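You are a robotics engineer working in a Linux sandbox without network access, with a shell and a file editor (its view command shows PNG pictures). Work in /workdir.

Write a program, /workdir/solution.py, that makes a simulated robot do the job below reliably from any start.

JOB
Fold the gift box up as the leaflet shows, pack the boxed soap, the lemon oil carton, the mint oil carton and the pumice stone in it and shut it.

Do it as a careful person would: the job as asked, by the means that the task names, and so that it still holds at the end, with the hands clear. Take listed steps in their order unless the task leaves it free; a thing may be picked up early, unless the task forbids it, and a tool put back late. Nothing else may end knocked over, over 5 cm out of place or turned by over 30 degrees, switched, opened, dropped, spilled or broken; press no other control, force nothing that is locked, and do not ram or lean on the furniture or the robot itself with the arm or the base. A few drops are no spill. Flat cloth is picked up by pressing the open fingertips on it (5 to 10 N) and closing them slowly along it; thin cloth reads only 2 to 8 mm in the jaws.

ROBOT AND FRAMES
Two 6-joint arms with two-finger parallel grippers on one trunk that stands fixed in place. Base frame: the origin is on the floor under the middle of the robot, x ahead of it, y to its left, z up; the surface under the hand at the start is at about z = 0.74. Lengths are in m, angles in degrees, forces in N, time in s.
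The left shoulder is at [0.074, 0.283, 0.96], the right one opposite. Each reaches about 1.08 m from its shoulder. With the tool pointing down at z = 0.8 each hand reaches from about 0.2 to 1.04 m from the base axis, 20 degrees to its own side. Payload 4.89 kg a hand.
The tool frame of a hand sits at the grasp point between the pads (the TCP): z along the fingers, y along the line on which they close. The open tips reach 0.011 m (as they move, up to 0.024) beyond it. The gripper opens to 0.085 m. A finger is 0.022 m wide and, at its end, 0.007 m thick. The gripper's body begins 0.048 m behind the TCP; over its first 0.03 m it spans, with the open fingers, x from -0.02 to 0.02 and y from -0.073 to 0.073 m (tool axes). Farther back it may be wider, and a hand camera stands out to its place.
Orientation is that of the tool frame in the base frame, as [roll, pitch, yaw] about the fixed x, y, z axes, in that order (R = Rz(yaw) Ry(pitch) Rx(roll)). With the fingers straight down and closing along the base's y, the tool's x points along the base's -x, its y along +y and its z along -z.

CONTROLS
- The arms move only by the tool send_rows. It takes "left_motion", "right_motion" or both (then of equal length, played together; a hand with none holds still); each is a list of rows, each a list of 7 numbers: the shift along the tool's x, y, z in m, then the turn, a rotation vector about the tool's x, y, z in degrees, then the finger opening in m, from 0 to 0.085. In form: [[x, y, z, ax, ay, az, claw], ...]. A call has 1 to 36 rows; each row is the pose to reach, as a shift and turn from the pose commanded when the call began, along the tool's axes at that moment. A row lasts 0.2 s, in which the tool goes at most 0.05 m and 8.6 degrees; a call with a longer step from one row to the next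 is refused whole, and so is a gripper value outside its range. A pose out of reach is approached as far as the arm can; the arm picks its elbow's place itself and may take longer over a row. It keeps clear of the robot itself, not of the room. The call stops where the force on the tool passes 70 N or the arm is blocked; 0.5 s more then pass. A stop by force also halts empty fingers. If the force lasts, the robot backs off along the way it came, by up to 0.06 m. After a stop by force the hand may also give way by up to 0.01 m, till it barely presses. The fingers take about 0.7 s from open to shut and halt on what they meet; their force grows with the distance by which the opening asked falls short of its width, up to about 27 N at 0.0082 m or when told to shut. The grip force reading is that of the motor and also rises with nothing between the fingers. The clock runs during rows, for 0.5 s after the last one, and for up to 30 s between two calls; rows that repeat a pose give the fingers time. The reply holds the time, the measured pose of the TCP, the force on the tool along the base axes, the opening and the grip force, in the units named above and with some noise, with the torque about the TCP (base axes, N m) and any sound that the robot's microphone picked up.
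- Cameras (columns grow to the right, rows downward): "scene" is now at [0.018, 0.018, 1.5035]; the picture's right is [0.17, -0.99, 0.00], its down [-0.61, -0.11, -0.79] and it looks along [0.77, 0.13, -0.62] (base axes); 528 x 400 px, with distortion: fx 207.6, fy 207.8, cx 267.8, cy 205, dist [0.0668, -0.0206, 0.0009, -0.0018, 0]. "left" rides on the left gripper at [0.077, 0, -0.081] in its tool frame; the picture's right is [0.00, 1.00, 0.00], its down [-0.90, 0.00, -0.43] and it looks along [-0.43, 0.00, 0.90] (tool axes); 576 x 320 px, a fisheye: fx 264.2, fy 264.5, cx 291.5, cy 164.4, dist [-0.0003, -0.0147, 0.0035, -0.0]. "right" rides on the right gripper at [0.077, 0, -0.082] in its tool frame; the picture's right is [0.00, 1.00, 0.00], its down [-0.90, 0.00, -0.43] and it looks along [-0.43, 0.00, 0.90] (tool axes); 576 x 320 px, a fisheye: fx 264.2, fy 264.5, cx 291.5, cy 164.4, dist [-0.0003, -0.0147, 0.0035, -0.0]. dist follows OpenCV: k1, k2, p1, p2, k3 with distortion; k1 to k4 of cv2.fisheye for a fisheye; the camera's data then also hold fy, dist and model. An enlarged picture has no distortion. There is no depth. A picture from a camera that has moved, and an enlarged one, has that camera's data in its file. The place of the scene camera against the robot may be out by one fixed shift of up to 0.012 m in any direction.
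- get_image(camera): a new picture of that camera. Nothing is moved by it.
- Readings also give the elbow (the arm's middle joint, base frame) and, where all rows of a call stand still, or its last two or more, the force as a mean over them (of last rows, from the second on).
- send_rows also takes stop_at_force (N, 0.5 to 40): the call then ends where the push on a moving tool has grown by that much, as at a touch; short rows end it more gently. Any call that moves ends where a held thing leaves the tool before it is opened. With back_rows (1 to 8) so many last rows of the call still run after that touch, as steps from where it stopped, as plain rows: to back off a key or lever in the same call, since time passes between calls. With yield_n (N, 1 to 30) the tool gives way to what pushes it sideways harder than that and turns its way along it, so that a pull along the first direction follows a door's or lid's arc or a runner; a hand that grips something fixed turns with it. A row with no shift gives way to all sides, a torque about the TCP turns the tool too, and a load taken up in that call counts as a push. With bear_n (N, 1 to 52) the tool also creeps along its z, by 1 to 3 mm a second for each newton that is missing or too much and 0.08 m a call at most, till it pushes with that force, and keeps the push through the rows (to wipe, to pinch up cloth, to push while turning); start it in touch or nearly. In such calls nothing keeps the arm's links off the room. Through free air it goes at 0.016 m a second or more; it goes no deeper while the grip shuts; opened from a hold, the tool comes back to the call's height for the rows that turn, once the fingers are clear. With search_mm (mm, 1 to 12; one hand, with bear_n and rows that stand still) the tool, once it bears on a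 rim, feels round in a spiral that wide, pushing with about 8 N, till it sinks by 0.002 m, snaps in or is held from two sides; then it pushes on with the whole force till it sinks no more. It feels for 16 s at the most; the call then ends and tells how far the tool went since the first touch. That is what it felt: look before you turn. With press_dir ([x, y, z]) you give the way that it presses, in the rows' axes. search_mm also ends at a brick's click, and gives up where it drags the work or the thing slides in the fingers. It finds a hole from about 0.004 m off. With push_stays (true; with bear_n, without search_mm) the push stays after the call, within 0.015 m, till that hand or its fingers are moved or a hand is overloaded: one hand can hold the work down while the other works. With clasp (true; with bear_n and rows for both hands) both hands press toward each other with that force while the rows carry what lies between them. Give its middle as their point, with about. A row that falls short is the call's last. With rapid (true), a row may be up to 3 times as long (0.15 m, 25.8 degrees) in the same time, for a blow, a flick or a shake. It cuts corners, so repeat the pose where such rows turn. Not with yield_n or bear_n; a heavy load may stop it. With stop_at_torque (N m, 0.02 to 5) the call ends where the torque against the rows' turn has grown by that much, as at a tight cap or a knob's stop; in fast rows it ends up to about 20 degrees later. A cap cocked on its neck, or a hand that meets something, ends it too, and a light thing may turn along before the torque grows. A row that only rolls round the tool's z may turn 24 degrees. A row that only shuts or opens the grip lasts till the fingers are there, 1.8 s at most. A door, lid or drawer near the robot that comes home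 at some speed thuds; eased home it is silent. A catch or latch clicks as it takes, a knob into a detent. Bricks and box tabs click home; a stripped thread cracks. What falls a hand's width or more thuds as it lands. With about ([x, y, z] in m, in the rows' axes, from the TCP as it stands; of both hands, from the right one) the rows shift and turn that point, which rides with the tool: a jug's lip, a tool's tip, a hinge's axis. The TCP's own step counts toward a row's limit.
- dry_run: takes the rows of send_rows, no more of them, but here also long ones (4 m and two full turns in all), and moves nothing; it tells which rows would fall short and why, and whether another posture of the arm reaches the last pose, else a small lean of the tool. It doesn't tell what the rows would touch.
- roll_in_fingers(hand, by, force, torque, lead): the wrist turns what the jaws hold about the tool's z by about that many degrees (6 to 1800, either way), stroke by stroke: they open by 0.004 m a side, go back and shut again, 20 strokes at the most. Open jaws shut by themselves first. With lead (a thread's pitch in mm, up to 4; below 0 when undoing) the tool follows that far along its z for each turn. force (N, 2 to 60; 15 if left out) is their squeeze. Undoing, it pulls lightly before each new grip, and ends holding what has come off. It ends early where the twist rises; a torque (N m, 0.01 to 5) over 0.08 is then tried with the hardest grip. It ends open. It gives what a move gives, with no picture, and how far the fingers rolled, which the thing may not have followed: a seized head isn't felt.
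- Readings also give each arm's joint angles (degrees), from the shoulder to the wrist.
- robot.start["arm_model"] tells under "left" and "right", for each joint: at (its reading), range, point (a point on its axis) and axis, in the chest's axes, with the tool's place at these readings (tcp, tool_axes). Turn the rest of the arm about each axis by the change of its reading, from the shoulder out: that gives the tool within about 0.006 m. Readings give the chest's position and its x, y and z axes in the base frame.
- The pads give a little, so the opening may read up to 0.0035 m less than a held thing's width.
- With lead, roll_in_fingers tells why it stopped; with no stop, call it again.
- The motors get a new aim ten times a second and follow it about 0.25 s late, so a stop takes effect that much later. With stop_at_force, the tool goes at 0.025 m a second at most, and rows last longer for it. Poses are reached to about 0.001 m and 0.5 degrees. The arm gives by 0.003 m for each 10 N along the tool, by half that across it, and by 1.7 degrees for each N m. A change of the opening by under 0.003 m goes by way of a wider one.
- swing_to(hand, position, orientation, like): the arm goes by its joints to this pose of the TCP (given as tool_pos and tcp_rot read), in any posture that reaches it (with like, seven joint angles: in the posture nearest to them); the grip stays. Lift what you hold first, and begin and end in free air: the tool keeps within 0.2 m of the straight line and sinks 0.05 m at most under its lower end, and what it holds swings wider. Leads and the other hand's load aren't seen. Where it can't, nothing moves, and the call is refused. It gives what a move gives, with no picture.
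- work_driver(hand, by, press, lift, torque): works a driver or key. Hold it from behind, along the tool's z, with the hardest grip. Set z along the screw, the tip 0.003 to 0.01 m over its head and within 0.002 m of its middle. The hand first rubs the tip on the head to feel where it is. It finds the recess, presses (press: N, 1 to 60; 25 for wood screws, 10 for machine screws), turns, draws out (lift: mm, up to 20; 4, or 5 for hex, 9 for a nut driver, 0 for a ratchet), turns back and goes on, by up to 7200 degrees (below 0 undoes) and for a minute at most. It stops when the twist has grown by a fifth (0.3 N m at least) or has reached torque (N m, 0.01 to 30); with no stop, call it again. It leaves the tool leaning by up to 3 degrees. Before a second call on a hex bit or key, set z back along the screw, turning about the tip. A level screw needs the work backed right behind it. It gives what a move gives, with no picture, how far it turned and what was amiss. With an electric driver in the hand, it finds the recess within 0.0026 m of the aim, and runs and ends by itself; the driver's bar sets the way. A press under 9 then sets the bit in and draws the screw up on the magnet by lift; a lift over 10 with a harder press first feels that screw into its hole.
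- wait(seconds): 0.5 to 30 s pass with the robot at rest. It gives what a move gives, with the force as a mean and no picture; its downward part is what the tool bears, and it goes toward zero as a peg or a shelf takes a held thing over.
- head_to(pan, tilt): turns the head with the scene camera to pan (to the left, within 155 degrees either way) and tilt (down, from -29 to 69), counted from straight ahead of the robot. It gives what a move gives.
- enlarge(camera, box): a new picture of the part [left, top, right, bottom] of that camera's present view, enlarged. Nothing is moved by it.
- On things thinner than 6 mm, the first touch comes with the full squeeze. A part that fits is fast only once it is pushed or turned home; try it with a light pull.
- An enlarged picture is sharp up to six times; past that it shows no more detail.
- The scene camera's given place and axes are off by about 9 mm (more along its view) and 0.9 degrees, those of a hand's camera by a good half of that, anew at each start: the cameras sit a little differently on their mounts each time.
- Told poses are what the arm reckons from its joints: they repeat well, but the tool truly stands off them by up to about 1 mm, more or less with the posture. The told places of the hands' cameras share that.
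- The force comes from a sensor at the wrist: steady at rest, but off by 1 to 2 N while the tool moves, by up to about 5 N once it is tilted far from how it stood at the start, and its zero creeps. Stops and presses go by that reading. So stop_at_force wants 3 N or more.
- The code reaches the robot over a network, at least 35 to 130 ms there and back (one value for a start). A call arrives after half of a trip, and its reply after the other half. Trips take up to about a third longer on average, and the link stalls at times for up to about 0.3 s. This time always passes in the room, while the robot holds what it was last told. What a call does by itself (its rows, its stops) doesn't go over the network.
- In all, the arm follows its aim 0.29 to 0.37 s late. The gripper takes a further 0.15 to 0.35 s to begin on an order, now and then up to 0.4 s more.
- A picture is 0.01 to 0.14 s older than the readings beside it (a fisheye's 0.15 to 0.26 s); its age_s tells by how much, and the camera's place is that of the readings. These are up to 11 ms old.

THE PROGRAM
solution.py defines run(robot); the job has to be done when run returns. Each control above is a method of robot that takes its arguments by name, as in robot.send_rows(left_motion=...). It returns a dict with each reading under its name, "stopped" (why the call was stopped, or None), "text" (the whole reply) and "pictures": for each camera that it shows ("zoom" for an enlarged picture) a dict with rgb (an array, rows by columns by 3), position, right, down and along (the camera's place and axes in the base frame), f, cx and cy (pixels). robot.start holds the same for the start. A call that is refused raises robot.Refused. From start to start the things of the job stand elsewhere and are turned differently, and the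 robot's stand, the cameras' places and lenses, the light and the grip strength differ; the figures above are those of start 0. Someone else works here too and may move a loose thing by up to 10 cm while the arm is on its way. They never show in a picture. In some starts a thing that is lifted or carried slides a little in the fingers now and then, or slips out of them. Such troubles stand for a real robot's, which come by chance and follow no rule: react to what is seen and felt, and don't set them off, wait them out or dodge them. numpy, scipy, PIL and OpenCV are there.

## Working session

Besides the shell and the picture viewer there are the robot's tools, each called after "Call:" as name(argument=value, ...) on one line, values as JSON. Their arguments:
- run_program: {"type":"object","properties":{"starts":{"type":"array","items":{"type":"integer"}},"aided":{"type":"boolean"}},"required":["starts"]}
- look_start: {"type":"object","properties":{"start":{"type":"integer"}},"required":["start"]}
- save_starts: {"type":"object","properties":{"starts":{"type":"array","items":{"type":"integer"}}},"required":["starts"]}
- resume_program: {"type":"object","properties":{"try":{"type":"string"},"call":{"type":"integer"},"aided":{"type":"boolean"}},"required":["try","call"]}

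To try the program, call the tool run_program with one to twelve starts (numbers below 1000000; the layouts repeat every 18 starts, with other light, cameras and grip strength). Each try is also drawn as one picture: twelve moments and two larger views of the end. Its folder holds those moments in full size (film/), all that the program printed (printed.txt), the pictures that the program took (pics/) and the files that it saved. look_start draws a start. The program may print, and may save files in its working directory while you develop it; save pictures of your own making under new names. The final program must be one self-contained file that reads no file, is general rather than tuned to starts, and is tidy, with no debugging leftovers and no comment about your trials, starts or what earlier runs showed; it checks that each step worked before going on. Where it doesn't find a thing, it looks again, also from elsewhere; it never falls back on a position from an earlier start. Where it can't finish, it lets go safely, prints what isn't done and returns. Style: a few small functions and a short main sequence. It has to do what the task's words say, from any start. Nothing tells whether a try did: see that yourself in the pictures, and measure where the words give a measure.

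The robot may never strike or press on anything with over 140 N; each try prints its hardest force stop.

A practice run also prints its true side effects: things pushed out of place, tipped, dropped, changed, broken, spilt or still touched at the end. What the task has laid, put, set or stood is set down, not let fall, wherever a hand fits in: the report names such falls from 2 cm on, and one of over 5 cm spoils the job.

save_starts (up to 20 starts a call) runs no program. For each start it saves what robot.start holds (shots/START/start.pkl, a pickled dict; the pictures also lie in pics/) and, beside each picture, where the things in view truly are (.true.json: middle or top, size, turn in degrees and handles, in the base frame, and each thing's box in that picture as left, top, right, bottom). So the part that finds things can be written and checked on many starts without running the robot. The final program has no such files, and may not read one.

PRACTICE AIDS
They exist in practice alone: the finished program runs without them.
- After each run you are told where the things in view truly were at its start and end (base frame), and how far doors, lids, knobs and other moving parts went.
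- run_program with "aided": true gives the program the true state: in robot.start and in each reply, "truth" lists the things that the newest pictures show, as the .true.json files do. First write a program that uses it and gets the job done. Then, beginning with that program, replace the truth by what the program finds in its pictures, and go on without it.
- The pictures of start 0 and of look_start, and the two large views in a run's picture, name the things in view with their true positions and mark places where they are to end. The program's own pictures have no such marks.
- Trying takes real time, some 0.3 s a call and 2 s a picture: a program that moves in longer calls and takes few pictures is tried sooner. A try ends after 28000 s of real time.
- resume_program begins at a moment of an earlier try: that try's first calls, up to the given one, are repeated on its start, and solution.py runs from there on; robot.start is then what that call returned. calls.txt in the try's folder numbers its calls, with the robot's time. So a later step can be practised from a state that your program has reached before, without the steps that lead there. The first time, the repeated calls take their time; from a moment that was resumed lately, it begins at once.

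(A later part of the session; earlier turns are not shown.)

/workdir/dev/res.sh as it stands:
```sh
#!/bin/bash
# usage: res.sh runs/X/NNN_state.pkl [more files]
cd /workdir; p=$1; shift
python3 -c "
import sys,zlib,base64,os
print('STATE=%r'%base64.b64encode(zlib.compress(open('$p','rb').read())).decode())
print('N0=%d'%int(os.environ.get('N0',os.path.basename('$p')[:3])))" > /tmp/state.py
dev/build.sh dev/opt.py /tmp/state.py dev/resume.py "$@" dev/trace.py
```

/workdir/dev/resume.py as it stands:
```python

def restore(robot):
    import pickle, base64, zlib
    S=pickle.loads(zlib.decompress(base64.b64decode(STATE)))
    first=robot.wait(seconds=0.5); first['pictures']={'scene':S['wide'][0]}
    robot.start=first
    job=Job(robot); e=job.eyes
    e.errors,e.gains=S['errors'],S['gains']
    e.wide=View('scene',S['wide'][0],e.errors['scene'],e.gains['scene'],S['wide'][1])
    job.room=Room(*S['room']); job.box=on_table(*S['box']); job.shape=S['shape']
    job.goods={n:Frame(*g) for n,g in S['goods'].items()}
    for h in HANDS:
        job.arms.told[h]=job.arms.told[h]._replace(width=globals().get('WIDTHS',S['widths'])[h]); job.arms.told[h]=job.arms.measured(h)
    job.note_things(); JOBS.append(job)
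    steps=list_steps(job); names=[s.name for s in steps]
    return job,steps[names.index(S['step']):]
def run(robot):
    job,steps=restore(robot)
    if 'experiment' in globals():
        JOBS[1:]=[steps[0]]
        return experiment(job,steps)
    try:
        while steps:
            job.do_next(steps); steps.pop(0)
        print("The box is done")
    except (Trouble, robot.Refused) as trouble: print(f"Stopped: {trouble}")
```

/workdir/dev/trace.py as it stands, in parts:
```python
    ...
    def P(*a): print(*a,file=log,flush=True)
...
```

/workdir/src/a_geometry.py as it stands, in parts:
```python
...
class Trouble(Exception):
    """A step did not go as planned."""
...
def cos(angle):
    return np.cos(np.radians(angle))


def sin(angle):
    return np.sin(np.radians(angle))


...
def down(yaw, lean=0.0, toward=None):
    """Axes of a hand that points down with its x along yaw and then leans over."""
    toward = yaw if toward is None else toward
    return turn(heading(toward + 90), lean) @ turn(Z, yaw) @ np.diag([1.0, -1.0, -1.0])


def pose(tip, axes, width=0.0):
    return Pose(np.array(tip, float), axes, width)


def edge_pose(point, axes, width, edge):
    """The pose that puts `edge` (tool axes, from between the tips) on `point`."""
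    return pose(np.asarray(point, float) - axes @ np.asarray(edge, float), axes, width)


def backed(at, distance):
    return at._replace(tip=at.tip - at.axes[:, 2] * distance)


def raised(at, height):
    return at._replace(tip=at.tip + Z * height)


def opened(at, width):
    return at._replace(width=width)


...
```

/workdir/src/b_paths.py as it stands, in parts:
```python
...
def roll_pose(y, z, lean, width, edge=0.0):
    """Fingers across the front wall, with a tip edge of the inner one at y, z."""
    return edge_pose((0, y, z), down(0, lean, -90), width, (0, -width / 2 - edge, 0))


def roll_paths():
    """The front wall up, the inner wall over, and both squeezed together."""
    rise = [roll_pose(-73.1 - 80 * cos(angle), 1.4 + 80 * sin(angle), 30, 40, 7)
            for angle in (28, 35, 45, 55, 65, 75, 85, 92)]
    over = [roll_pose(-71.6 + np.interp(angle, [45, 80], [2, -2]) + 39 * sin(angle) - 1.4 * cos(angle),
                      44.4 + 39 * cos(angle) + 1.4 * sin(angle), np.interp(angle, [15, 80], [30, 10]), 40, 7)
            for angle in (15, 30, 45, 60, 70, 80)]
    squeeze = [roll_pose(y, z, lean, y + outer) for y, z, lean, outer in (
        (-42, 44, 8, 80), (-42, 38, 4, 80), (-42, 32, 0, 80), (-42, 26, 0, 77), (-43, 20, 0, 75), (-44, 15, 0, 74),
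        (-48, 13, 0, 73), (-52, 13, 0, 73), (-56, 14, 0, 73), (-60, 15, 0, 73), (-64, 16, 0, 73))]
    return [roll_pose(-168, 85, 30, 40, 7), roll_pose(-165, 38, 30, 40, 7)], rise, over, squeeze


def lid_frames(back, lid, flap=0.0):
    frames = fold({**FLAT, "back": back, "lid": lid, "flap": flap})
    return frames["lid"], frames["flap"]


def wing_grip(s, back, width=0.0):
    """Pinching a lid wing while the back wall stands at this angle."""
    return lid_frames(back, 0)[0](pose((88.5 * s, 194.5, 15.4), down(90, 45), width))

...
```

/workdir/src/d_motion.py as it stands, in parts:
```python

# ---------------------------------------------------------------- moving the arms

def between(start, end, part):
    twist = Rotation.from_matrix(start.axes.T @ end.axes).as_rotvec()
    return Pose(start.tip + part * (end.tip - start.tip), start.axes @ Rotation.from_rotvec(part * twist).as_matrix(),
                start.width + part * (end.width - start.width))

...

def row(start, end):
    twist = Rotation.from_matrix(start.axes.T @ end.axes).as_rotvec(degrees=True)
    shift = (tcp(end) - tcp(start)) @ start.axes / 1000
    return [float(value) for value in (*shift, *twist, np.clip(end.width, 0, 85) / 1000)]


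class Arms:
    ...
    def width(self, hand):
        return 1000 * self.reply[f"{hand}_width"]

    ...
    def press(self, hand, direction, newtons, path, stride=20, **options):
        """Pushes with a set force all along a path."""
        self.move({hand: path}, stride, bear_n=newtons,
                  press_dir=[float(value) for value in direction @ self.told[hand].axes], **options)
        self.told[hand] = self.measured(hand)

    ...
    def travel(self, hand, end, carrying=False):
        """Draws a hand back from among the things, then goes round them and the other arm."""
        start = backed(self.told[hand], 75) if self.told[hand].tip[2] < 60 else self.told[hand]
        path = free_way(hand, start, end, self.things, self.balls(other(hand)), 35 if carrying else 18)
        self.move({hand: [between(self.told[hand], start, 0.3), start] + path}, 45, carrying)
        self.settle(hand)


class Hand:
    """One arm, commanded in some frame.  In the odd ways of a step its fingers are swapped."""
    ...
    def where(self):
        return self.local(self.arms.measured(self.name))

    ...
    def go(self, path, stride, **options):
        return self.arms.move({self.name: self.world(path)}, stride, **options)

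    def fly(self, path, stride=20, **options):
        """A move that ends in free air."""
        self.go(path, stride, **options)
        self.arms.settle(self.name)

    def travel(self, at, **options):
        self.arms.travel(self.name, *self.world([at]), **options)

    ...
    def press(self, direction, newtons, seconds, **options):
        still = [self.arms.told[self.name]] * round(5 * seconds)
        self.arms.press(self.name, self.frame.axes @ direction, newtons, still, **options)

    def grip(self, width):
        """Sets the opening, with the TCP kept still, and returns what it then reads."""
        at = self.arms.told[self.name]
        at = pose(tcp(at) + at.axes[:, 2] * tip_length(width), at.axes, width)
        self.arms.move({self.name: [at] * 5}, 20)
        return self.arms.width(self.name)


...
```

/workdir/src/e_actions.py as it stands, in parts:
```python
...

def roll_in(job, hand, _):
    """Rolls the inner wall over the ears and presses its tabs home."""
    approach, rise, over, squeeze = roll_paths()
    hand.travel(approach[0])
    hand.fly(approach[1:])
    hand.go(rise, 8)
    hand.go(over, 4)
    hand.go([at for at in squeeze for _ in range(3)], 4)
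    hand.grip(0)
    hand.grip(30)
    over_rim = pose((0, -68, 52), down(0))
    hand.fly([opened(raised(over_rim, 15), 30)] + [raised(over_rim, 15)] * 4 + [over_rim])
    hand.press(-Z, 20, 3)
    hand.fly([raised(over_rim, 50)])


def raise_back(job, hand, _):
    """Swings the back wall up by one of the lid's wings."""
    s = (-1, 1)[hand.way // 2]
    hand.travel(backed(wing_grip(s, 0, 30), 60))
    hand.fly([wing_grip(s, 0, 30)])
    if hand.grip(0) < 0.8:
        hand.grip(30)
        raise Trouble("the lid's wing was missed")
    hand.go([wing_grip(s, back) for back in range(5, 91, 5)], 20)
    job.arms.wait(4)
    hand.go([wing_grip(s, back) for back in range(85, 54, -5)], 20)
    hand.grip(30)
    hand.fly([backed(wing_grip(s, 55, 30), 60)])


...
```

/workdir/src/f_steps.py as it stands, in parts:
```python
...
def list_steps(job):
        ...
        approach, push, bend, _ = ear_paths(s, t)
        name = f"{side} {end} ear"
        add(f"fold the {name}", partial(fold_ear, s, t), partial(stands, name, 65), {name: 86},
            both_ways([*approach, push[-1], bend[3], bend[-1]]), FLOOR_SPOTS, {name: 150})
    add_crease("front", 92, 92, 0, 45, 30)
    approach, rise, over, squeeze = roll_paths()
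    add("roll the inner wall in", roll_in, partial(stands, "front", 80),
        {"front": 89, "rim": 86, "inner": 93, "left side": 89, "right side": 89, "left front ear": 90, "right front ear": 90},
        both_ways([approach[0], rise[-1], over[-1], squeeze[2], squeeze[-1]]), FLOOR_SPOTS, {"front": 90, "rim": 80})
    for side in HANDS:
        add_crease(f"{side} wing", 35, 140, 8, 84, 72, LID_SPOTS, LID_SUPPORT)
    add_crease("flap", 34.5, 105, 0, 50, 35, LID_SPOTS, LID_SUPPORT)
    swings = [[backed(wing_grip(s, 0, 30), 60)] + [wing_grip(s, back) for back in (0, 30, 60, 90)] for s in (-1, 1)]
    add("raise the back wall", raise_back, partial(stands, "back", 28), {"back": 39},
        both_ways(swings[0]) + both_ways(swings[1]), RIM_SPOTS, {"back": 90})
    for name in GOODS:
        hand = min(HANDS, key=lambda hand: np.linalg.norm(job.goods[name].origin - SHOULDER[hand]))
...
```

```bash
cd /workdir
python3 - <<'E'
import re
def sub(f,a,b):
    s=open(f).read(); assert s.count(a)==1,(f,a,s.count(a)); open(f,'w').write(s.replace(a,b))
sub('src/d_motion.py','''def row(start, end):
    twist''','''def row(start, end):
    """One row for the robot.  The opening goes in notches, since the gripper makes a detour for a finer step."""
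    twist''')
sub('src/d_motion.py','np.clip(end.width, 0, 85) / 1000)]','np.clip(round(end.width / NOTCH) * NOTCH, 0, 85) / 1000)]')
sub('src/d_motion.py','''moving the arms

''','''moving the arms

NOTCH = 3.4


''')
s=open('src/b_paths.py').read()
a=s.index('def roll_paths'); b=s.index('def lid_frames')
s=s[:a]+'''def roll_paths():
    """The way in behind the slanting front wall, the wall up and over, and the inner wall down."""
    rise = [roll_pose(-73.1 - 80 * cos(angle), 1.4 + 80 * sin(angle), 30, 40, 7)
            for angle in (28, 35, 45, 55, 65, 75, 85, 92)]
    over = [roll_pose(-71.6 + np.interp(angle, [45, 80], [2, -2]) + 39 * sin(angle) - 1.4 * cos(angle),
                      44.4 + 39 * cos(angle) + 1.4 * sin(angle), np.interp(angle, [15, 80], [30, 10]), 40, 7)
            for angle in (15, 30, 45, 60, 70, 80)]
    lower = [roll_pose(*at) for at in ((-39, 44, 8, 41), (-37, 38, 4, 41), (-36, 32, 0, 41), (-37, 26, 0, 37),
                                       (-39, 20, 0, 34), (-42, 15, 0, 31), (-46, 11, 0, 27), (-50, 10, 0, 24))]
    return [roll_pose(-168, 85, 30, 40, 7), roll_pose(-165, 38, 30, 40, 7)], rise, over, lower


def uncurl_paths():
    """For a front wall that has sprung back half rolled: the fingers straddle it and set it upright."""
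    def outer_at(y, z, lean=30, width=61):
        return edge_pose((0, y, z), down(0, lean, -90), width, (0, width / 2, 0))
    rise = [outer_at(-73.5 - 30 * cos(angle), 30 * sin(angle)) for angle in (45, 60, 75, 90)]
    return [outer_at(-135, 80), outer_at(-112, 18)], rise, [outer_at(-73.5, 33, 22, 48), outer_at(-73.5, 37, 12, 41)]


'''+s[b:]
open('src/b_paths.py','w').write(s)
s=open('src/e_actions.py').read()
a=s.index('def roll_in'); b=s.index('def raise_back')
s=s[:a]+'''def pinch_walls(hand):
    """Squeezes the inner wall to the front wall, lifting so that its tabs clear the floor."""
    for y, z in [(-63, 11), (-64.5, 14), (-66, 17), (-67, 20), (-68, 23)] * 3:
        hand.go([pose((0, y, z), down(0))] * 4, 4)
        if hand.arms.width(hand.name) < 11:
            break
    hand.go([pose((0, -68, 12), down(0))] * 4, 4)
    return hand.arms.width(hand.name) < 11


def roll_in(job, hand, _):
    """Rolls the inner wall over the ears and presses its tabs home."""
    approach, rise, over, lower = roll_paths()
    if job.shape["rim"] > 20:
        approach, rise, over = uncurl_paths()
    hand.travel(approach[0])
    hand.fly(approach[1:])
    hand.go(rise, 8)
    hand.go(over + [at for at in lower for _ in range(2)], 4)
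    pinched = pinch_walls(hand)
    hand.grip(30)
    if not pinched:
        hand.fly(uncurl_paths()[2][::-1] + uncurl_paths()[1][::-1], 8)
        raise Trouble("the inner wall stuck")
    over_rim = pose((0, -68, 52), down(0))
    hand.fly([opened(raised(over_rim, 15), 30)] + [raised(over_rim, 15)] * 4 + [over_rim])
    hand.press(-Z, 20, 3)
    hand.fly([raised(over_rim, 50)])


'''+s[b:]
open('src/e_actions.py','w').write(s)
sub('src/f_steps.py','approach, rise, over, squeeze = roll_paths()','approach, rise, over, lower = roll_paths()')
sub('src/f_steps.py','squeeze[2], squeeze[-1]]','lower[2], lower[-1]]')
E
cat > dev/x_roll.py <<'E'
WIDTHS={'left':0,'right':40}
def experiment(job,steps):
    hand=Hand(job.arms,'right',job.box,0)
    approach, rise, over, lower = roll_paths()
    hand.go(rise, 8); hand.go(over, 4)
    for at in lower: hand.go([at]*2,4)
    hand.grip(30)
    P('back out')
    for at in uncurl_paths()[2][::-1] + uncurl_paths()[1][::-1]: hand.go([at], 8)
    hand.fly([backed(hand.where(),75)])
    P('retry')
    approach, rise, over = uncurl_paths()
    hand.travel(approach[0]); hand.fly(approach[1:])
    for at in rise: hand.go([at],8)
    for at in over+lower: hand.go([at]*2,4)
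    P(pinch_walls(hand))
    hand.grip(30)
    over_rim = pose((0, -68, 52), down(0))
    hand.fly([opened(raised(over_rim, 15), 30)] + [raised(over_rim, 15)] * 4 + [over_rim])
    hand.press(-Z, 20, 3)
    hand.fly([raised(over_rim, 50)])
E
N0=143 dev/res.sh runs/047_start5/137_state.pkl dev/x_roll.py
```

```text
1764 solution.py
```

Call:
resume_program(try="047_start5", call=143, aided=true)

```text
start 5: the program ran to its end; ended at 490 s after 45 calls; force stops 0; side effects: bath box is still touched; picture: runs/049_start5/film.png
truly, at the start (base frame, m): gift box middle [0.738, 0.227, 0.741], turned -24.0 degrees; boxed soap middle [0.799, -0.144, 0.762], turned 70.0 degrees; gift box inside top [0.739, 0.229, 0.743], turned -24.0 degrees; lemon oil carton middle [0.903, -0.191, 0.764], turned 150.0 degrees; mint oil carton middle [0.943, -0.105, 0.764], turned 161.0 degrees; pumice stone middle [0.844, -0.044, 0.76], turned 146.0 degrees; gift box left side middle [0.635, 0.273, 0.741], turned to 0.0 degrees (shut 90.0, open 0.0); gift box left back ear middle [0.672, 0.357, 0.741], turned to 0.0 degrees (shut 90.0, open 0.0); gift box back wall middle [0.776, 0.313, 0.741], turned to -0.0 degrees (shut 90.0, open 0.0); gift box left front ear middle [0.597, 0.186, 0.741], turned to -0.0 degrees (shut 90.0, open 0.0); gift box left lid wing middle [0.718, 0.437, 0.741], turned to 0.0 degrees (shut 90.0, open 0.0); gift box front wall middle [0.701, 0.142, 0.741], turned to -0.0 degrees (shut 90.0, open 0.0); gift box lid middle [0.812, 0.393, 0.741], turned to 0.0 degrees (shut 90.0, open 0.0); gift box wall top middle [0.691, 0.119, 0.741], turned to -0.0 degrees (shut 90.0, open 0.0); gift box inner wall middle [0.681, 0.097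, 0.741], turned to 0.0 degrees (shut 90.0, open 0.0); gift box right side middle [0.842, 0.182, 0.741], turned to 0.0 degrees (shut 90.0, open 0.0)
truly, at the end (base frame, m): gift box middle [0.656, 0.228, 0.741], turned 0.0 degrees; boxed soap middle [0.799, -0.144, 0.762], turned 70.0 degrees; gift box inside top [0.656, 0.229, 0.743], turned 0.0 degrees; lemon oil carton middle [0.903, -0.191, 0.764], turned 150.0 degrees; mint oil carton middle [0.943, -0.105, 0.764], turned 161.0 degrees; pumice stone middle [0.844, -0.044, 0.76], turned 146.0 degrees; gift box left back ear middle [0.589, 0.299, 0.763], turned to 83.8 degrees (shut 90.0, open 0.0); gift box left side middle [0.564, 0.228, 0.763], turned to 88.9 degrees (shut 90.0, open 0.0); gift box wall top middle [0.656, 0.159, 0.785], turned to 86.0 degrees (shut 90.0, open 0.0); gift box back wall middle [0.656, 0.321, 0.741], turned to 0.2 degrees (shut 90.0, open 0.0); gift box inner wall middle [0.656, 0.163, 0.764], turned to 93.0 degrees (shut 90.0, open 0.0); gift box front wall middle [0.656, 0.156, 0.763], turned to 89.3 degrees (shut 90.0, open 0.0); gift box left front ear middle [0.591, 0.159, 0.763], turned to 89.5 degrees (shut 90.0, open 0.0); gift box right back ear middle [0.724, 0.298, 0.763], turned to 84.0 degrees (shut 90.0, open 0.0); gift box right front ear middle [0.72, 0.159, 0.764], turned to 89.5 degrees (shut 90.0, open 0.0); gift box right side middle [0.748, 0.227, 0.763], turned to 88.9 degrees (shut 90.0, open 0.0)
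truly, parts that move: gift box left side turns from 90 (shut) to 0 (open) degrees: 0 at the start, 0 to 90.6 on the way, 88.9 at the end; gift box left back ear turns from 90 (shut) to 0 (open) degrees: 0 at the start, 0 to 83.9 on the way, 83.8 at the end; gift box back wall turns from 90 (shut) to 0 (open) degrees: -0 at the start, -0 to 1.1 on the way, 0.2 at the end; gift box left front ear turns from 90 (shut) to 0 (open) degrees: -0 at the start, -0 to 104.9 on the way, 89.5 at the end; gift box left lid wing turns from 90 (shut) to 0 (open) degrees: 0 at the start, 0 to 0 on the way, 0 at the end; gift box front wall turns from 90 (shut) to 0 (open) degrees: -0 at the start, -0 to 92.2 on the way, 89.3 at the end; gift box lid turns from 90 (shut) to 0 (open) degrees: 0 at the start, -0.2 to 0 on the way, -0.2 at the end; gift box wall top turns from 90 (shut) to 0 (open) degrees: -0 at the start, -0 to 98.4 on the way, 86 at the end
last: None real 171
```

```bash
cd /workdir; cat runs/049_start5/log.txt | cut -c1-220
```

```text
     #145 415s n17 r 0.1 -94.5 67.9 w40.8 F 0.1 -3.9 0.1   fro=89 rim=5 inn=4 ls=82 rs=83 lfe=89 rfe=89
     #146 419s n15 r 0.5 -61.5 51.5 w41.2 F -0.2 -2.6 6.0   fro=92 rim=59 inn=13 ls=82 rs=82 lfe=104 rfe=107
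     #147 420s n3 r 0.4 -57.9 46.2 w42.0 F -1.2 -0.3 9.8   fro=92 rim=61 inn=22 ls=83 rs=83 lfe=105 rfe=105
     #148 422s n3 r 0.7 -56.1 42.2 w42.4 F -0.1 0.8 9.1   fro=91 rim=68 inn=25 ls=85 rs=85 lfe=105 rfe=104
     #149 423s n3 r 0.9 -55.0 34.9 w42.4 F 0.8 -0.5 5.1   fro=91 rim=84 inn=22 ls=90 rs=89 lfe=98 rfe=98
     #150 425s n3 r 0.8 -56.3 31.5 w39.2 F -0.7 -4.4 8.4   fro=91 rim=93 inn=22 ls=90 rs=90 lfe=94 rfe=94
     #151 427s n3 r 1.0 -56.9 26.4 w36.8 F -2.0 -6.9 12.1   fro=91 rim=98 inn=28 ls=90 rs=90 lfe=94 rfe=94
     #152 429s n3 r 1.7 -58.5 21.1 w32.8 F -1.9 -7.2 11.9   fro=91 rim=98 inn=40 ls=91 rs=91 lfe=93 rfe=93
     #153 430s n3 r 1.2 -60.0 16.6 w28.4 F 0.2 -4.4 9.5   fro=91 rim=98 inn=45 ls=91 rs=91 lfe=92 rfe=92
     #154 433s n2 r 1.3 -62.8 13.4 w23.2 F -1.0 -4.0 5.7   fro=90 rim=98 inn=57 ls=90 rs=90 lfe=90 rfe=90
     #155 435s n5 r 1.3 -62.3 15.0 w31.2 F 0.8 0.3 1.9   fro=89 rim=97 inn=49 ls=90 rs=90 lfe=90 rfe=90
back out
     #156 437s n4 r 0.2 -53.6 40.2 w41.2 F 0.1 -3.4 -1.8   fro=90 rim=64 inn=32 ls=86 rs=86 lfe=93 rfe=93
     #157 439s n2 r 0.4 -52.1 42.0 w48.4 F -0.4 -4.2 1.3   fro=87 rim=59 inn=29 ls=84 rs=85 lfe=92 rfe=90
     #158 440s n1 r 0.0 -46.7 44.2 w62.0 F -1.1 -5.6 2.1   fro=86 rim=56 inn=28 ls=83 rs=84 lfe=91 rfe=89
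     #159 441s n1 r 0.0 -55.0 44.2 w61.6 F -0.8 -3.5 0.8   fro=73 rim=56 inn=28 ls=83 rs=84 lfe=87 rfe=87
     #160 442s n1 r -0.2 -61.8 41.3 w61.6 F -1.0 -2.1 0.1   fro=60 rim=56 inn=28 ls=83 rs=84 lfe=87 rfe=85
     #161 443s n1 r 0.1 -68.4 35.9 w61.6 F -0.5 -1.7 0.4   fro=52 rim=56 inn=28 ls=83 rs=84 lfe=87 rfe=85
     #162 445s n4 r -0.6 -105.8 100.4 w61.6 F -0.9 -2.6 -0.1   fro=52 rim=56 inn=28 ls=83 rs=84 lfe=87 rfe=85
retry
     #163 446s n3 r -0.2 -108.9 95.5 w61.6 F -1.1 -1.8 0.4   fro=52 rim=56 inn=28 ls=83 rs=84 lfe=87 rfe=85
     #164 448s n4 r 0.8 -85.7 33.2 w61.6 F -0.7 -2.1 0.7   fro=48 rim=57 inn=28 ls=83 rs=84 lfe=87 rfe=85
     #165 449s n3 r -0.2 -68.4 36.4 w61.6 F -1.7 -2.6 -0.2   fro=49 rim=57 inn=28 ls=83 rs=84 lfe=87 rfe=85
     #166 450s n1 r -0.1 -62.4 40.9 w61.6 F -1.5 -3.1 0.3   fro=59 rim=57 inn=28 ls=83 rs=84 lfe=87 rfe=85
     #167 451s n1 r 0.1 -55.2 44.2 w62.0 F -0.6 -4.0 -0.1   fro=73 rim=57 inn=28 ls=83 rs=84 lfe=87 rfe=86
     #168 452s n1 r -0.0 -47.9 46.0 w62.0 F -0.8 -5.4 0.4   fro=86 rim=56 inn=28 ls=83 rs=84 lfe=91 rfe=90
     #169 453s n3 r -0.1 -52.2 43.6 w48.4 F -1.8 -3.8 -0.5   fro=89 rim=60 inn=29 ls=83 rs=84 lfe=96 rfe=94
     #170 455s n3 r 0.1 -54.3 43.3 w40.4 F 0.8 -3.6 1.3   fro=89 rim=62 inn=33 ls=84 rs=84 lfe=95 rfe=94
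     #171 457s n3 r -0.1 -58.9 41.8 w40.8 F 1.0 0.4 1.9   fro=83 rim=65 inn=38 ls=84 rs=84 lfe=88 rfe=88
     #172 459s n3 r -0.5 -57.6 36.7 w40.4 F -0.4 -1.5 1.6   fro=84 rim=72 inn=40 ls=86 rs=86 lfe=89 rfe=89
     #173 460s n3 r 0.4 -56.8 33.1 w40.4 F 1.2 -1.1 2.8   fro=86 rim=75 inn=42 ls=87 rs=87 lfe=89 rfe=89
     #174 462s n3 r -0.2 -55.1 27.5 w38.0 F 0.4 -1.4 3.3   fro=89 rim=81 inn=42 ls=88 rs=88 lfe=93 rfe=93
     #175 464s n3 r -0.1 -56.6 20.4 w33.6 F -1.3 -4.7 3.3   fro=90 rim=89 inn=46 ls=89 rs=89 lfe=92 rfe=91
     #176 466s n3 r 0.1 -57.6 17.3 w31.6 F -1.4 -3.6 5.5   fro=90 rim=93 inn=48 ls=90 rs=90 lfe=92 rfe=92
     #177 468s n3 r -0.4 -59.3 12.5 w28.8 F 1.0 -2.9 1.2 stopped in row 3 (right hand): the held thing left the tool; the commanded pose is now the measured one  fro=89 rim=96 inn=52 ls=90 rs=90 lfe=91 rfe=90
     #178 469s n1 r -0.4 -59.5 12.2 w28.4 F -1.7 -4.1 3.5   fro=90 rim=96 inn=52 ls=90 rs=90 lfe=91 rfe=90
     #179 471s n2 r -0.2 -61.2 12.0 w24.8 F 0.6 -2.5 0.9 stopped in row 2 (right hand): the held thing left the tool; the commanded pose is now the measured one  fro=89 rim=96 inn=58 ls=90 rs=90 lfe=90 rfe=90
     #180 472s n1 r -0.3 -61.2 11.6 w25.2 F 0.8 -1.5 2.9   fro=89 rim=96 inn=58 ls=90 rs=90 lfe=90 rfe=90
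     #181 474s n4 r -0.2 -63.4 12.0 w20.4 F -0.1 -5.6 1.3   fro=89 rim=89 inn=72 ls=89 rs=89 lfe=90 rfe=90
     #182 475s n4 r -0.3 -64.0 11.9 w19.2 F 1.0 -2.7 -2.3   fro=88 rim=85 inn=78 ls=89 rs=89 lfe=90 rfe=90
     #183 478s n4 r 0.5 -67.6 14.5 w10.4 F 0.0 -3.9 -4.8   fro=90 rim=70 inn=109 ls=88 rs=88 lfe=90 rfe=90
     #184 480s n5 r 0.5 -68.3 12.2 w9.6 F -0.4 -4.5 -0.9   fro=90 rim=71 inn=109 ls=88 rs=88 lfe=90 rfe=90
True
     #185 482s n5 r -0.1 -67.2 11.4 w30.4 F -0.2 -1.2 -0.3   fro=90 rim=77 inn=102 ls=88 rs=88 lfe=90 rfe=90
     #186 485s n8 r 0.2 -67.5 52.1 w0.0 F 0.0 -1.0 -0.2   fro=90 rim=78 inn=101 ls=88 rs=88 lfe=90 rfe=90
     #187 489s n15 r 0.5 -66.1 45.3 w0.0 F -3.3 -2.2 17.2  click, click fro=91 rim=86 inn=93 ls=89 rs=89 lfe=91 rfe=91
     #188 490s n3 r -0.6 -68.7 90.8 w0.0 F -0.5 -0.4 -0.6   fro=89 rim=86 inn=93 ls=89 rs=89 lfe=90 rfe=90
```

```bash
cd /workdir; for s in 1 10; do echo "--- $s"; cat runs/047_start$s/log.txt | cut -c1-230 | sed -n '/== .*shut the/,$p'; done
```

```text
--- 1
== #378 real 1490 cpu 72 shut the box 30 left 0 0.0 -83.0 to -90 lean 35
     #379 900s n10 r -0.1 -116.2 96.5 w0.0 F 1.3 0.3 -0.2   bac=36
     #380 903s n13 l -0.3 303.9 122.5 w69.9 F -4.0 1.5 2.1   lid=-1 fla=49
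  glance True err -1.4 -1.2 0.0
     #382 905s n5 r 0.2 -83.2 31.8 w0.0 F 1.6 -0.2 -0.6   lid=-1 fla=49
     #383 906s n3 l 0.6 300.3 70.0 w69.9 F -3.1 1.6 1.9   lid=-1 fla=49
     #384 914s n36 l 0.4 72.1 79.3 w70.5 F -3.5 3.2 3.6   bac=91 lid=21
     #385 917s n8 l -0.1 44.1 55.9 w69.9 F -2.5 3.3 2.0   bac=91 lid=61 fla=49
     #386 919s n7 r -0.1 -120.1 124.7 w0.0 F 0.4 -0.2 -0.2   bac=91 lid=60 fla=49
     #387 920s n4 l 0.3 37.1 55.8 w69.9 F -2.5 2.9 2.5   bac=91 lid=61 fla=49
     #388 922s n2 r -0.2 -92.3 125.1 w0.0 F 0.5 -0.7 -0.4   bac=91 lid=61 fla=49
     #389 926s n21 r 0.6 -69.9 83.2 w0.0 F 0.6 -5.3 1.9   bac=85 lid=67 fla=96
     #390 928s n5 l 0.5 38.0 54.2 w68.4 F -3.8 4.9 2.3 r 0.5 -72.3 74.6 w0.0 F 0.3 -3.8 0.4   bac=85 lid=71 fla=97
     #391 930s n5 l 0.6 38.2 51.3 w65.3 F -1.1 4.9 1.3 r 0.4 -74.7 63.1 w0.0 F 0.2 -4.6 0.5   bac=85 lid=76 fla=98
     #392 931s n5 l 0.6 38.1 50.1 w77.6 F -2.2 1.5 1.6 r 0.1 -75.7 59.5 w0.0 F 0.9 -1.8 0.2 stopped in row 3 (left hand): the held thing left the tool; the commanded pose is now the measured one  bac=86 lid=79 fla=73
     #393 933s n4 l 0.7 39.9 49.4 w62.4 F -1.3 8.1 4.3 r 0.6 -76.1 56.3 w0.0 F -0.3 -7.0 5.9   bac=90 lid=74 fla=93
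     #394 934s n3 l 1.0 38.4 50.1 w64.0 F -4.7 10.3 10.4 r 0.9 -77.1 51.4 w0.0 F 1.4 -6.5 5.0   bac=91 lid=74 fla=93
     #395 936s n1 l 1.3 38.1 51.5 w64.0 F -4.8 10.1 15.2   bac=91 lid=74 fla=94
     #396 938s n2 r -0.3 -106.5 69.9 w0.0 F 0.5 -0.2 -0.3   bac=91 lid=74 fla=94
     #397 939s n2 l 1.6 35.4 51.3 w64.7 F -2.4 3.0 21.6   bac=86 lid=80 fla=87
     #398 941s n4 r 0.5 -77.3 53.3 w0.0 F -0.4 -7.1 6.6   bac=85 lid=80 fla=87
     #399 945s n20 r 1.1 -76.8 44.9 w0.0 F 0.3 -8.2 7.9   bac=88 lid=81 fla=96
     #400 947s n4 r -1.3 -73.7 101.7 w0.0 F 0.5 -0.4 -1.2   bac=91 lid=84 fla=95
     #401 950s n9 l 0.1 73.1 116.8 w69.9 F -0.6 0.6 -0.1   bac=86 lid=88 fla=90
     #402 954s n17 l -161.3 274.7 265.7 w85.2 F -1.6 1.6 0.1   lid=88 fla=90
     #403 957s n11 r -74.7 -307.0 257.7 w85.2 F 0.3 -0.1 -0.4   bac=86 fla=90
  look #406 at 674.8 101.8 0.2 err -1.2 -1.2 -0.8 fit 0.96 fro=87/89 rim=86/87 inn=93/92 bac=86/86 lid=88/88 fla=86/90 ls=89/89 lfe=78/90 lbe=87/89 lw=84/88 rs=90/89 rfe=81/nan rbe=87/89 rw=88/88
!! The box is folded, packed and shut.
--- 10
== #309 real 1369 cpu 52 shut the box 9 left 0 0.0 -83.0 to -90 lean 35
     #310 790s n10 r -0.7 -116.4 97.1 w0.0 F -0.3 0.6 -1.1   bac=36
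     #311 795s n13 l -0.2 304.2 122.6 w70.4 F 4.2 2.0 0.3   lid=-1 fla=49
  glance True err -0.7 1.3 -0.6
     #313 797s n5 r 0.4 -83.1 31.3 w0.0 F 0.1 -1.6 -2.0   lid=-1 fla=49
     #314 799s n3 l -0.7 299.1 71.0 w70.4 F 3.6 2.0 0.6   lid=-1 fla=49
     #315 807s n36 l -0.9 70.9 80.0 w70.4 F 5.4 3.4 2.4   bac=91 lid=21
     #316 809s n8 l -0.8 43.2 56.6 w70.4 F 3.2 2.5 1.4   bac=91 lid=60 fla=49
     #317 811s n7 r -0.6 -120.3 125.0 w0.0 F 1.2 0.1 -2.4   bac=91 lid=60 fla=49
     #318 812s n4 l -0.7 36.6 56.1 w70.4 F 2.3 3.1 1.5   bac=91 lid=61 fla=49
     #319 814s n2 r -0.4 -91.6 126.5 w0.0 F 0.9 -0.1 -0.8   bac=91 lid=61 fla=49
     #320 818s n21 r 0.8 -69.6 83.3 w0.0 F -0.5 -5.3 0.6   bac=86 lid=66 fla=100
     #321 820s n5 l -0.8 38.0 54.5 w68.0 F 2.0 4.3 1.6 r 0.3 -71.8 73.4 w0.0 F 1.4 -3.3 -0.2   bac=85 lid=72 fla=100
     #322 823s n5 l -0.9 38.2 51.6 w64.4 F 2.1 2.4 1.1 r 0.7 -74.8 64.0 w0.0 F 0.5 -3.0 -0.1 stopped in row 5 (left hand): the held thing left the tool; the commanded pose is now the measured one  bac=85 lid=77 fla=99
     #323 824s n1 l -0.2 37.8 50.5 w64.4 F -0.2 5.5 2.7 r 0.7 -73.9 63.7 w0.0 F 2.7 -4.7 0.3   bac=85 lid=77 fla=101
     #324 826s n5 l -0.0 38.7 49.3 w62.1 F 1.1 5.1 2.1 r 0.6 -75.2 53.5 w0.0 F 0.4 -3.4 -0.3   bac=90 lid=76 fla=101
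     #325 828s n3 l 0.0 37.4 46.8 w62.1 F 0.7 5.7 3.7 r 0.3 -76.3 46.7 w0.0 F -0.3 -4.1 -0.3   bac=91 lid=78 fla=101
     #326 829s n1 l 0.4 37.3 46.3 w62.1 F 0.5 5.0 6.4   bac=90 lid=81 fla=101
     #327 830s n2 r -0.3 -106.0 69.8 w0.0 F 1.1 0.9 -1.1   bac=90 lid=82 fla=95
     #328 831s n2 l 0.7 35.2 41.8 w61.2 F 0.4 1.4 2.5   bac=91 lid=88 fla=92
     #329 833s n4 r 0.1 -74.9 49.6 w0.0 F 1.4 0.2 -0.6   bac=90 lid=89 fla=91
     #330 837s n20 r 0.3 -75.1 45.7 w0.0 F -1.3 -0.3 9.3   bac=90 lid=89 fla=91
     #331 839s n4 r 0.1 -75.1 101.4 w0.0 F 1.0 0.3 -1.2   bac=90 lid=89 fla=91
     #332 842s n9 l 0.0 72.3 117.6 w70.4 F 0.6 0.3 0.1   bac=87 lid=92 fla=87
     #333 846s n16 l -183.7 260.1 265.3 w84.3 F 1.0 1.2 1.2   lid=92 fla=87
     #334 849s n11 r -47.6 -313.2 256.2 w84.8 F 0.6 0.4 -0.5   bac=87 fla=87
  look #337 at 704.3 177.0 1.0 err -0.7 1.0 -0.0 fit 0.99 fro=87/89 rim=87/93 inn=93/86 bac=87/87 lid=92/92 fla=86/87 ls=90/90 lfe=81/90 lbe=87/89 lw=88/88 rs=90/90 rfe=81/nan rbe=84/89 rw=88/88
!! The box is folded, packed and shut.
```

```bash
cd /workdir; cat runs/047_start1/log.txt | cut -c1-190 | sed -n '/== .*raise the back/,/== .*shut the/p'; grep -n "!!" runs/047_start*/log.txt | cut -c1-150; tail -12 runs/047_start3/log.txt | cut -c1-200; tail -8 runs/047_start9/log.txt | cut -c1-200
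```

```text
== #278 real 1173 cpu 60 raise the back wall 30 left 0 50.0 -59.8 to -90 lean 42
     #279 690s n10 r 49.4 -119.1 123.1 w0.0 F 1.4 0.2 -0.9   bac=-0
  glance True err -1.7 -1.0 -0.0
     #281 694s n10 r 50.5 -59.2 59.8 w0.0 F 1.5 0.1 -0.6   bac=-0
     #282 696s n5 r 50.6 -59.0 52.9 w0.0 F -2.1 -1.1 13.5   bac=-0
     #283 700s n13 l -87.9 244.6 66.2 w30.0 F -2.9 0.8 1.8   
     #284 702s n3 l -88.5 194.1 15.8 w30.0 F -2.7 1.4 1.3   bac=-0
     #285 704s n5 l -88.0 193.7 15.5 w2.9 F -2.1 -0.0 1.5   bac=-0
     #286 708s n18 l -88.3 57.5 124.8 w2.9 F -0.1 1.8 0.2   
     #288 715s n7 l -88.4 129.9 109.9 w3.2 F 0.6 -0.8 -0.7   bac=53
     #289 718s n5 l -88.3 130.2 110.6 w30.0 F 0.3 -0.1 -0.5   bac=39
     #290 719s n3 l -89.1 119.4 168.6 w30.0 F -0.5 0.5 -0.9   
     #291 721s n9 l -167.7 267.2 258.3 w85.2 F -1.4 1.3 0.1   bac=39
     #292 724s n11 r -64.9 -307.8 247.9 w85.2 F 0.0 -0.8 -0.5   
  look #295 at 674.0 112.5 0.9 err -2.0 -0.5 -0.1 fit 0.95 fro=87/89 rim=86/85 inn=93/94 bac=36/39 fla=49/49 ls=89/89 lfe=78/90 lbe=87/85 lw=84/88 rs=90/89 rfe=81/nan rbe=87/86 rw=88/88
== #295 real 1234 cpu 62 pack the boxed soap 30 right 0 
     #296 730s n19 r 92.6 -189.9 94.5 w72.4 F 0.5 -0.9 -0.3   
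  good boxed soap right True 0.67 err -0.6 3.7 0.0 z 9.0
     #298 732s n4 r 94.8 -185.3 45.8 w72.4 F 0.5 -0.2 0.1   
     #299 734s n4 r 95.0 -185.0 21.7 w72.4 F 0.3 -0.5 -0.6   
     #300 736s n5 r 95.1 -185.2 22.0 w46.0 F 0.4 -1.4 0.4   
     #301 738s n5 r 92.4 -184.8 84.7 w46.0 F 0.9 -0.3 -1.5   
     #302 740s n8 r -38.6 -19.3 80.1 w46.0 F -0.1 -0.8 -1.5   
  glance True err -2.0 -0.5 -0.1
     #304 741s n1 r -38.6 -19.2 67.5 w46.0 F 0.3 -0.6 -1.1   
     #305 745s n11 r -38.7 -19.1 10.9 w46.0 F 1.0 -0.1 0.5 stopped in row 11 (right hand): the force on the tool changed by as much as was asked; the commanded pose now   
     #306 747s n5 r -38.7 -19.1 10.9 w53.2 F 0.7 0.0 0.3   
     #307 749s n7 r -38.5 -19.0 93.6 w53.2 F 0.6 0.1 -0.3   
     #308 754s n21 r -73.8 -308.9 261.3 w84.0 F -0.1 -0.8 -0.4   
  look #311 at 674.5 111.9 1.0 err -1.5 -1.1 -0.0 fit 0.97 fro=87/89 rim=86/85 inn=93/94 bac=36/36 fla=49/49 ls=89/89 lfe=78/90 lbe=87/85 lw=84/88 rs=90/89 rfe=81/nan rbe=87/86 rw=88/88
== #311 real 1278 cpu 63 pack the lemon oil carton 30 right 0 
     #312 762s n32 r 75.0 -303.4 104.9 w56.0 F -0.1 -1.0 -0.1   
  good lemon oil carton right True 0.79 err 3.9 0.7 0.0 z 9.0
     #314 764s n4 r 81.7 -300.8 50.0 w56.0 F -0.5 -0.4 0.5   
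     #315 766s n5 r 82.0 -301.0 26.0 w56.0 F -0.3 -0.5 0.1   
     #316 768s n5 r 82.1 -301.5 26.1 w30.0 F -0.5 -0.9 0.6   
     #317 770s n5 r 81.7 -301.4 91.5 w30.0 F -0.4 -0.8 -0.8   
     #318 774s n36 r 44.7 -202.2 89.8 w17.9 F -0.4 0.3 -0.4 stopped in row 15 (right hand): the held thing left the tool; the commanded pose is now the measured one  
!! pack the lemon oil carton: stopped in row 15 (right hand): the held thing left the tool; the commanded pose is now the measured one
     #319 775s n3 l -162.7 275.7 270.1 w85.2 F -1.1 1.8 0.1   
     #320 780s n21 r -73.8 -307.4 257.4 w85.2 F 0.3 -0.0 0.3   
  look #323 at 674.6 112.2 1.0 err -1.4 -0.8 -0.0 fit 0.97 fro=87/89 rim=86/85 inn=93/94 bac=36/36 fla=49/49 ls=89/89 lfe=78/90 lbe=87/85 lw=84/88 rs=90/89 rfe=81/nan rbe=87/86 rw=88/88
== #323 real 1309 cpu 65 pack the lemon oil carton 30 right 0 
     #324 784s n9 r 81.2 -303.8 104.9 w56.4 F -0.0 -0.3 -0.1   
  good lemon oil carton right False 0.41 err 21.9 -59.3 -52.0 z 9.0
     #326 787s n9 r -74.3 -309.1 261.3 w85.2 F 0.4 -0.4 -0.7   
  good lemon oil carton scene True 0.81 err -3.1 -0.3 0.0 z 9.0
     #328 795s n25 r 57.4 -242.0 104.6 w56.4 F -0.7 -0.4 0.0   
  good lemon oil carton right True 0.78 err 1.9 3.2 0.0 z 9.0
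     #330 797s n4 r 62.3 -239.0 50.3 w56.4 F -0.3 -1.1 0.4   
     #331 799s n5 r 62.6 -239.1 26.0 w56.4 F -1.0 -0.7 0.2   
     #332 801s n5 r 62.6 -239.1 26.1 w30.0 F -1.0 -0.6 0.4   
     #333 803s n5 r 62.7 -239.1 91.4 w30.0 F -0.6 -0.5 -1.2   
     #334 810s n33 r -41.5 33.8 87.3 w30.0 F -0.9 -0.5 -0.8   
  glance True err -1.4 -0.8 -0.0
     #336 811s n1 r -41.4 34.2 75.7 w30.0 F -0.2 -0.3 0.0   
     #337 814s n11 r -41.1 34.2 22.0 w30.0 F -0.1 -0.4 0.6 stopped in row 11 (right hand): the force on the tool changed by as much as was asked; the commanded pose now   
     #338 816s n5 r -41.1 34.2 22.0 w36.8 F -0.5 -0.6 0.1   
     #339 819s n7 r -40.7 34.2 103.9 w36.8 F -0.8 -1.0 -0.2   
     #340 824s n22 r -73.1 -308.0 258.1 w85.2 F -0.0 -0.2 -0.5   
  look #343 at 674.5 112.0 1.0 err -1.5 -1.0 -0.0 fit 0.97 fro=87/89 rim=86/85 inn=93/94 bac=36/36 fla=49/49 ls=89/89 lfe=78/90 lbe=87/85 lw=84/88 rs=90/89 rfe=81/nan rbe=87/86 rw=88/88
== #343 real 1373 cpu 68 pack the mint oil carton 30 right 0 
     #344 832s n30 r 168.0 -316.5 104.1 w56.4 F -0.8 -0.7 0.0   
  good mint oil carton right True 0.73 err 2.9 0.7 1.0 z 9.0
     #346 834s n4 r 174.9 -315.5 49.6 w56.4 F -0.8 -0.3 0.5   
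     #347 836s n4 r 175.0 -315.4 26.0 w56.4 F -0.8 -0.6 0.1   
     #348 838s n5 r 175.1 -315.5 26.1 w30.0 F -0.7 -0.8 0.2   
     #349 840s n5 r 174.4 -315.7 91.6 w30.0 F -0.7 -0.6 -0.5   
     #350 848s n36 r 47.5 14.7 87.7 w30.0 F -0.1 -0.5 -0.9   
     #351 849s n2 r 39.8 34.1 87.0 w30.0 F -0.6 -0.7 -0.6   
  glance True err -1.5 -1.0 -0.0
     #353 850s n1 r 40.5 34.0 75.3 w30.0 F -0.6 -0.2 -0.1   
     #354 854s n11 r 41.3 34.0 15.5 w30.0 F -0.2 -0.1 0.3 stopped in row 11 (right hand): the force on the tool changed by as much as was asked; the commanded pose now   
     #355 856s n5 r 41.3 34.0 15.5 w36.8 F -0.5 -0.3 -0.1   
     #356 858s n7 r 40.8 34.2 97.0 w36.8 F -0.5 -0.8 -0.2   
     #357 862s n19 r -74.8 -307.3 259.7 w85.2 F 0.5 -0.3 -0.3   
  look #360 at 674.6 111.9 1.0 err -1.4 -1.1 -0.0 fit 0.96 fro=87/89 rim=86/85 inn=93/94 bac=36/36 fla=49/49 ls=89/89 lfe=78/90 lbe=87/85 lw=84/88 rs=90/89 rfe=81/nan rbe=87/86 rw=88/88
== #360 real 1436 cpu 70 pack the pumice stone 30 right 0 
     #361 868s n12 r 197.1 -207.1 95.9 w64.4 F 0.3 0.3 -0.1   
  good pumice stone right True 0.58 err -1.6 -4.8 10.0 z 9.0
     #363 870s n5 r 201.0 -208.8 89.4 w64.4 F -0.5 -0.4 -0.2   
  good pumice stone right True 0.53 err -2.6 -5.8 10.0 z 9.0
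     #365 872s n4 r 200.5 -210.0 43.4 w64.4 F 0.2 -0.7 -0.3   
     #366 873s n5 r 200.5 -210.1 19.1 w64.4 F -0.3 -0.5 0.0   
     #367 876s n5 r 200.7 -210.0 20.0 w40.4 F 0.3 -0.6 0.5   
     #368 877s n5 r 200.5 -208.8 83.7 w40.4 F 0.2 -0.1 -0.8   
     #369 882s n22 r 44.5 -19.0 78.7 w40.4 F -1.7 -1.2 -0.7   
  glance True err -1.4 -1.1 -0.0
     #371 884s n1 r 44.4 -19.2 67.3 w40.4 F -2.1 -0.4 -0.4   
     #372 887s n11 r 44.9 -18.9 8.3 w40.0 F -1.6 -0.4 1.4 stopped in row 11 (right hand): the force on the tool changed by as much as was asked; the commanded pose now   
     #373 889s n5 r 44.9 -18.9 8.4 w44.9 F -1.9 -0.8 0.3   
     #374 891s n7 r 44.4 -19.2 90.9 w44.9 F -1.8 -1.4 -0.3   
     #375 896s n20 r -73.5 -308.2 259.2 w85.2 F 0.3 -0.2 -0.4   
  look #378 at 674.6 111.8 1.0 err -1.4 -1.2 0.0 fit 0.96 fro=87/89 rim=86/85 inn=93/94 bac=36/36 fla=49/49 ls=89/89 lfe=78/90 lbe=87/85 lw=84/88 rs=90/89 rfe=81/nan rbe=87/86 rw=88/88
== #378 real 1490 cpu 72 shut the box 30 left 0 0.0 -83.0 to -90 lean 35
runs/047_start1/log.txt:290:!! pack the lemon oil carton: stopped in row 15 (right hand): the held thing left the tool; the commanded pose is now the 
runs/047_start1/log.txt:373:!! The box is folded, packed and shut.
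runs/047_start10/log.txt:313:!! The box is folded, packed and shut.
runs/047_start2/log.txt:167:!! roll the inner wall in: the box is no longer where it stood
runs/047_start2/log.txt:170:!! Stopped: the box is not to be made out.  Not done: roll the inner wall in, fold the left wing, fold the right wing, fol
runs/047_start3/log.txt:177:!! roll the inner wall in: a pose was out of reach
runs/047_start3/log.txt:194:!! roll the inner wall in: a pose was out of reach
runs/047_start5/log.txt:162:!! Stopped: the box is not to be made out.  Not done: roll the inner wall in, fold the left wing, fold the right wing, fol
runs/047_start9/log.txt:184:!! roll the inner wall in: a pose was out of reach
runs/047_start9/log.txt:187:!! Stopped: a pose was out of reach.  Not done: roll the inner wall in, fold the left wing, fold the right wing, fold the 
     #202 542s n17 l 0.2 -93.4 67.7 w40.3 F 0.4 0.2 0.2   fro=43 rim=63 inn=36 ls=83 rs=84 lfe=84 rfe=86
     #203 546s n15 l -0.3 -61.6 49.4 w40.3 F 1.3 0.2 3.6   fro=41 rim=74 inn=41 ls=83 rs=84 lfe=84 rfe=86
     #204 554s n36 l -0.7 -75.4 39.1 w17.0 F 8.8 -16.7 42.1   fro=31 rim=108 inn=16 ls=92 rs=91 lfe=88 rfe=88
     #205 555s n3 l -0.9 -76.3 37.2 w17.0 F 10.0 -12.6 39.9   fro=30 rim=108 inn=16 ls=92 rs=91 lfe=88 rfe=87
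     #206 557s n5 l -1.1 -76.7 36.8 w17.0 F 9.3 -13.4 39.5   fro=29 rim=108 inn=16 ls=92 rs=92 lfe=88 rfe=88
     #207 559s n5 l -1.4 -82.5 39.8 w30.1 F 0.6 -1.7 1.5   fro=33 rim=68 inn=37 ls=83 rs=84 lfe=84 rfe=86
!! roll the inner wall in: a pose was out of reach
     #208 563s n15 l 276.0 -144.5 234.6 w84.9 F 0.3 0.4 -0.7   fro=45 rim=64 inn=36 ls=83 rs=84 lfe=84 rfe=86
     #209 567s n16 r -87.6 302.3 244.0 w84.9 F -0.1 -0.9 -0.8   inn=36 rs=84 rfe=86
  look #212 at 765.3 333.7 165.7 err -1.7 -1.3 -0.3 fit 0.93 fro=42/45 rim=59/64 inn=54/36 ls=83/83 lfe=84/84 lbe=87/84 rs=87/84 rfe=72/86 rbe=90/86
== #212 real 981 cpu 41 roll the inner wall in 11 left 0 30.1 23.6 to 60 lean 28
TOO MANY FAILS
     #208 535s n5 r -92.2 -0.3 32.8 w2.8 F 0.4 0.0 0.3   fro=40
     #209 540s n20 r -26.0 -165.2 32.9 w2.8 F -1.0 0.9 2.5   fro=40
     #210 542s n5 r -26.0 -165.2 32.9 w24.1 F 0.0 0.6 0.1   fro=40
     #211 546s n16 r -108.8 -364.2 250.8 w85.1 F -0.1 0.8 -0.7   
!! roll the inner wall in: a pose was out of reach
     #212 548s n5 l -217.8 234.4 269.8 w83.2 F 1.3 1.0 0.5   
     #213 549s n3 r -109.7 -367.9 263.0 w85.1 F -0.1 0.4 -0.7   
!! Stopped: a pose was out of reach.  Not done: roll the inner wall in, fold the left wing, fold the right wing, fold the flap, raise the back wall, pack the boxed soap, pack the lemon oil carton, pac
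```

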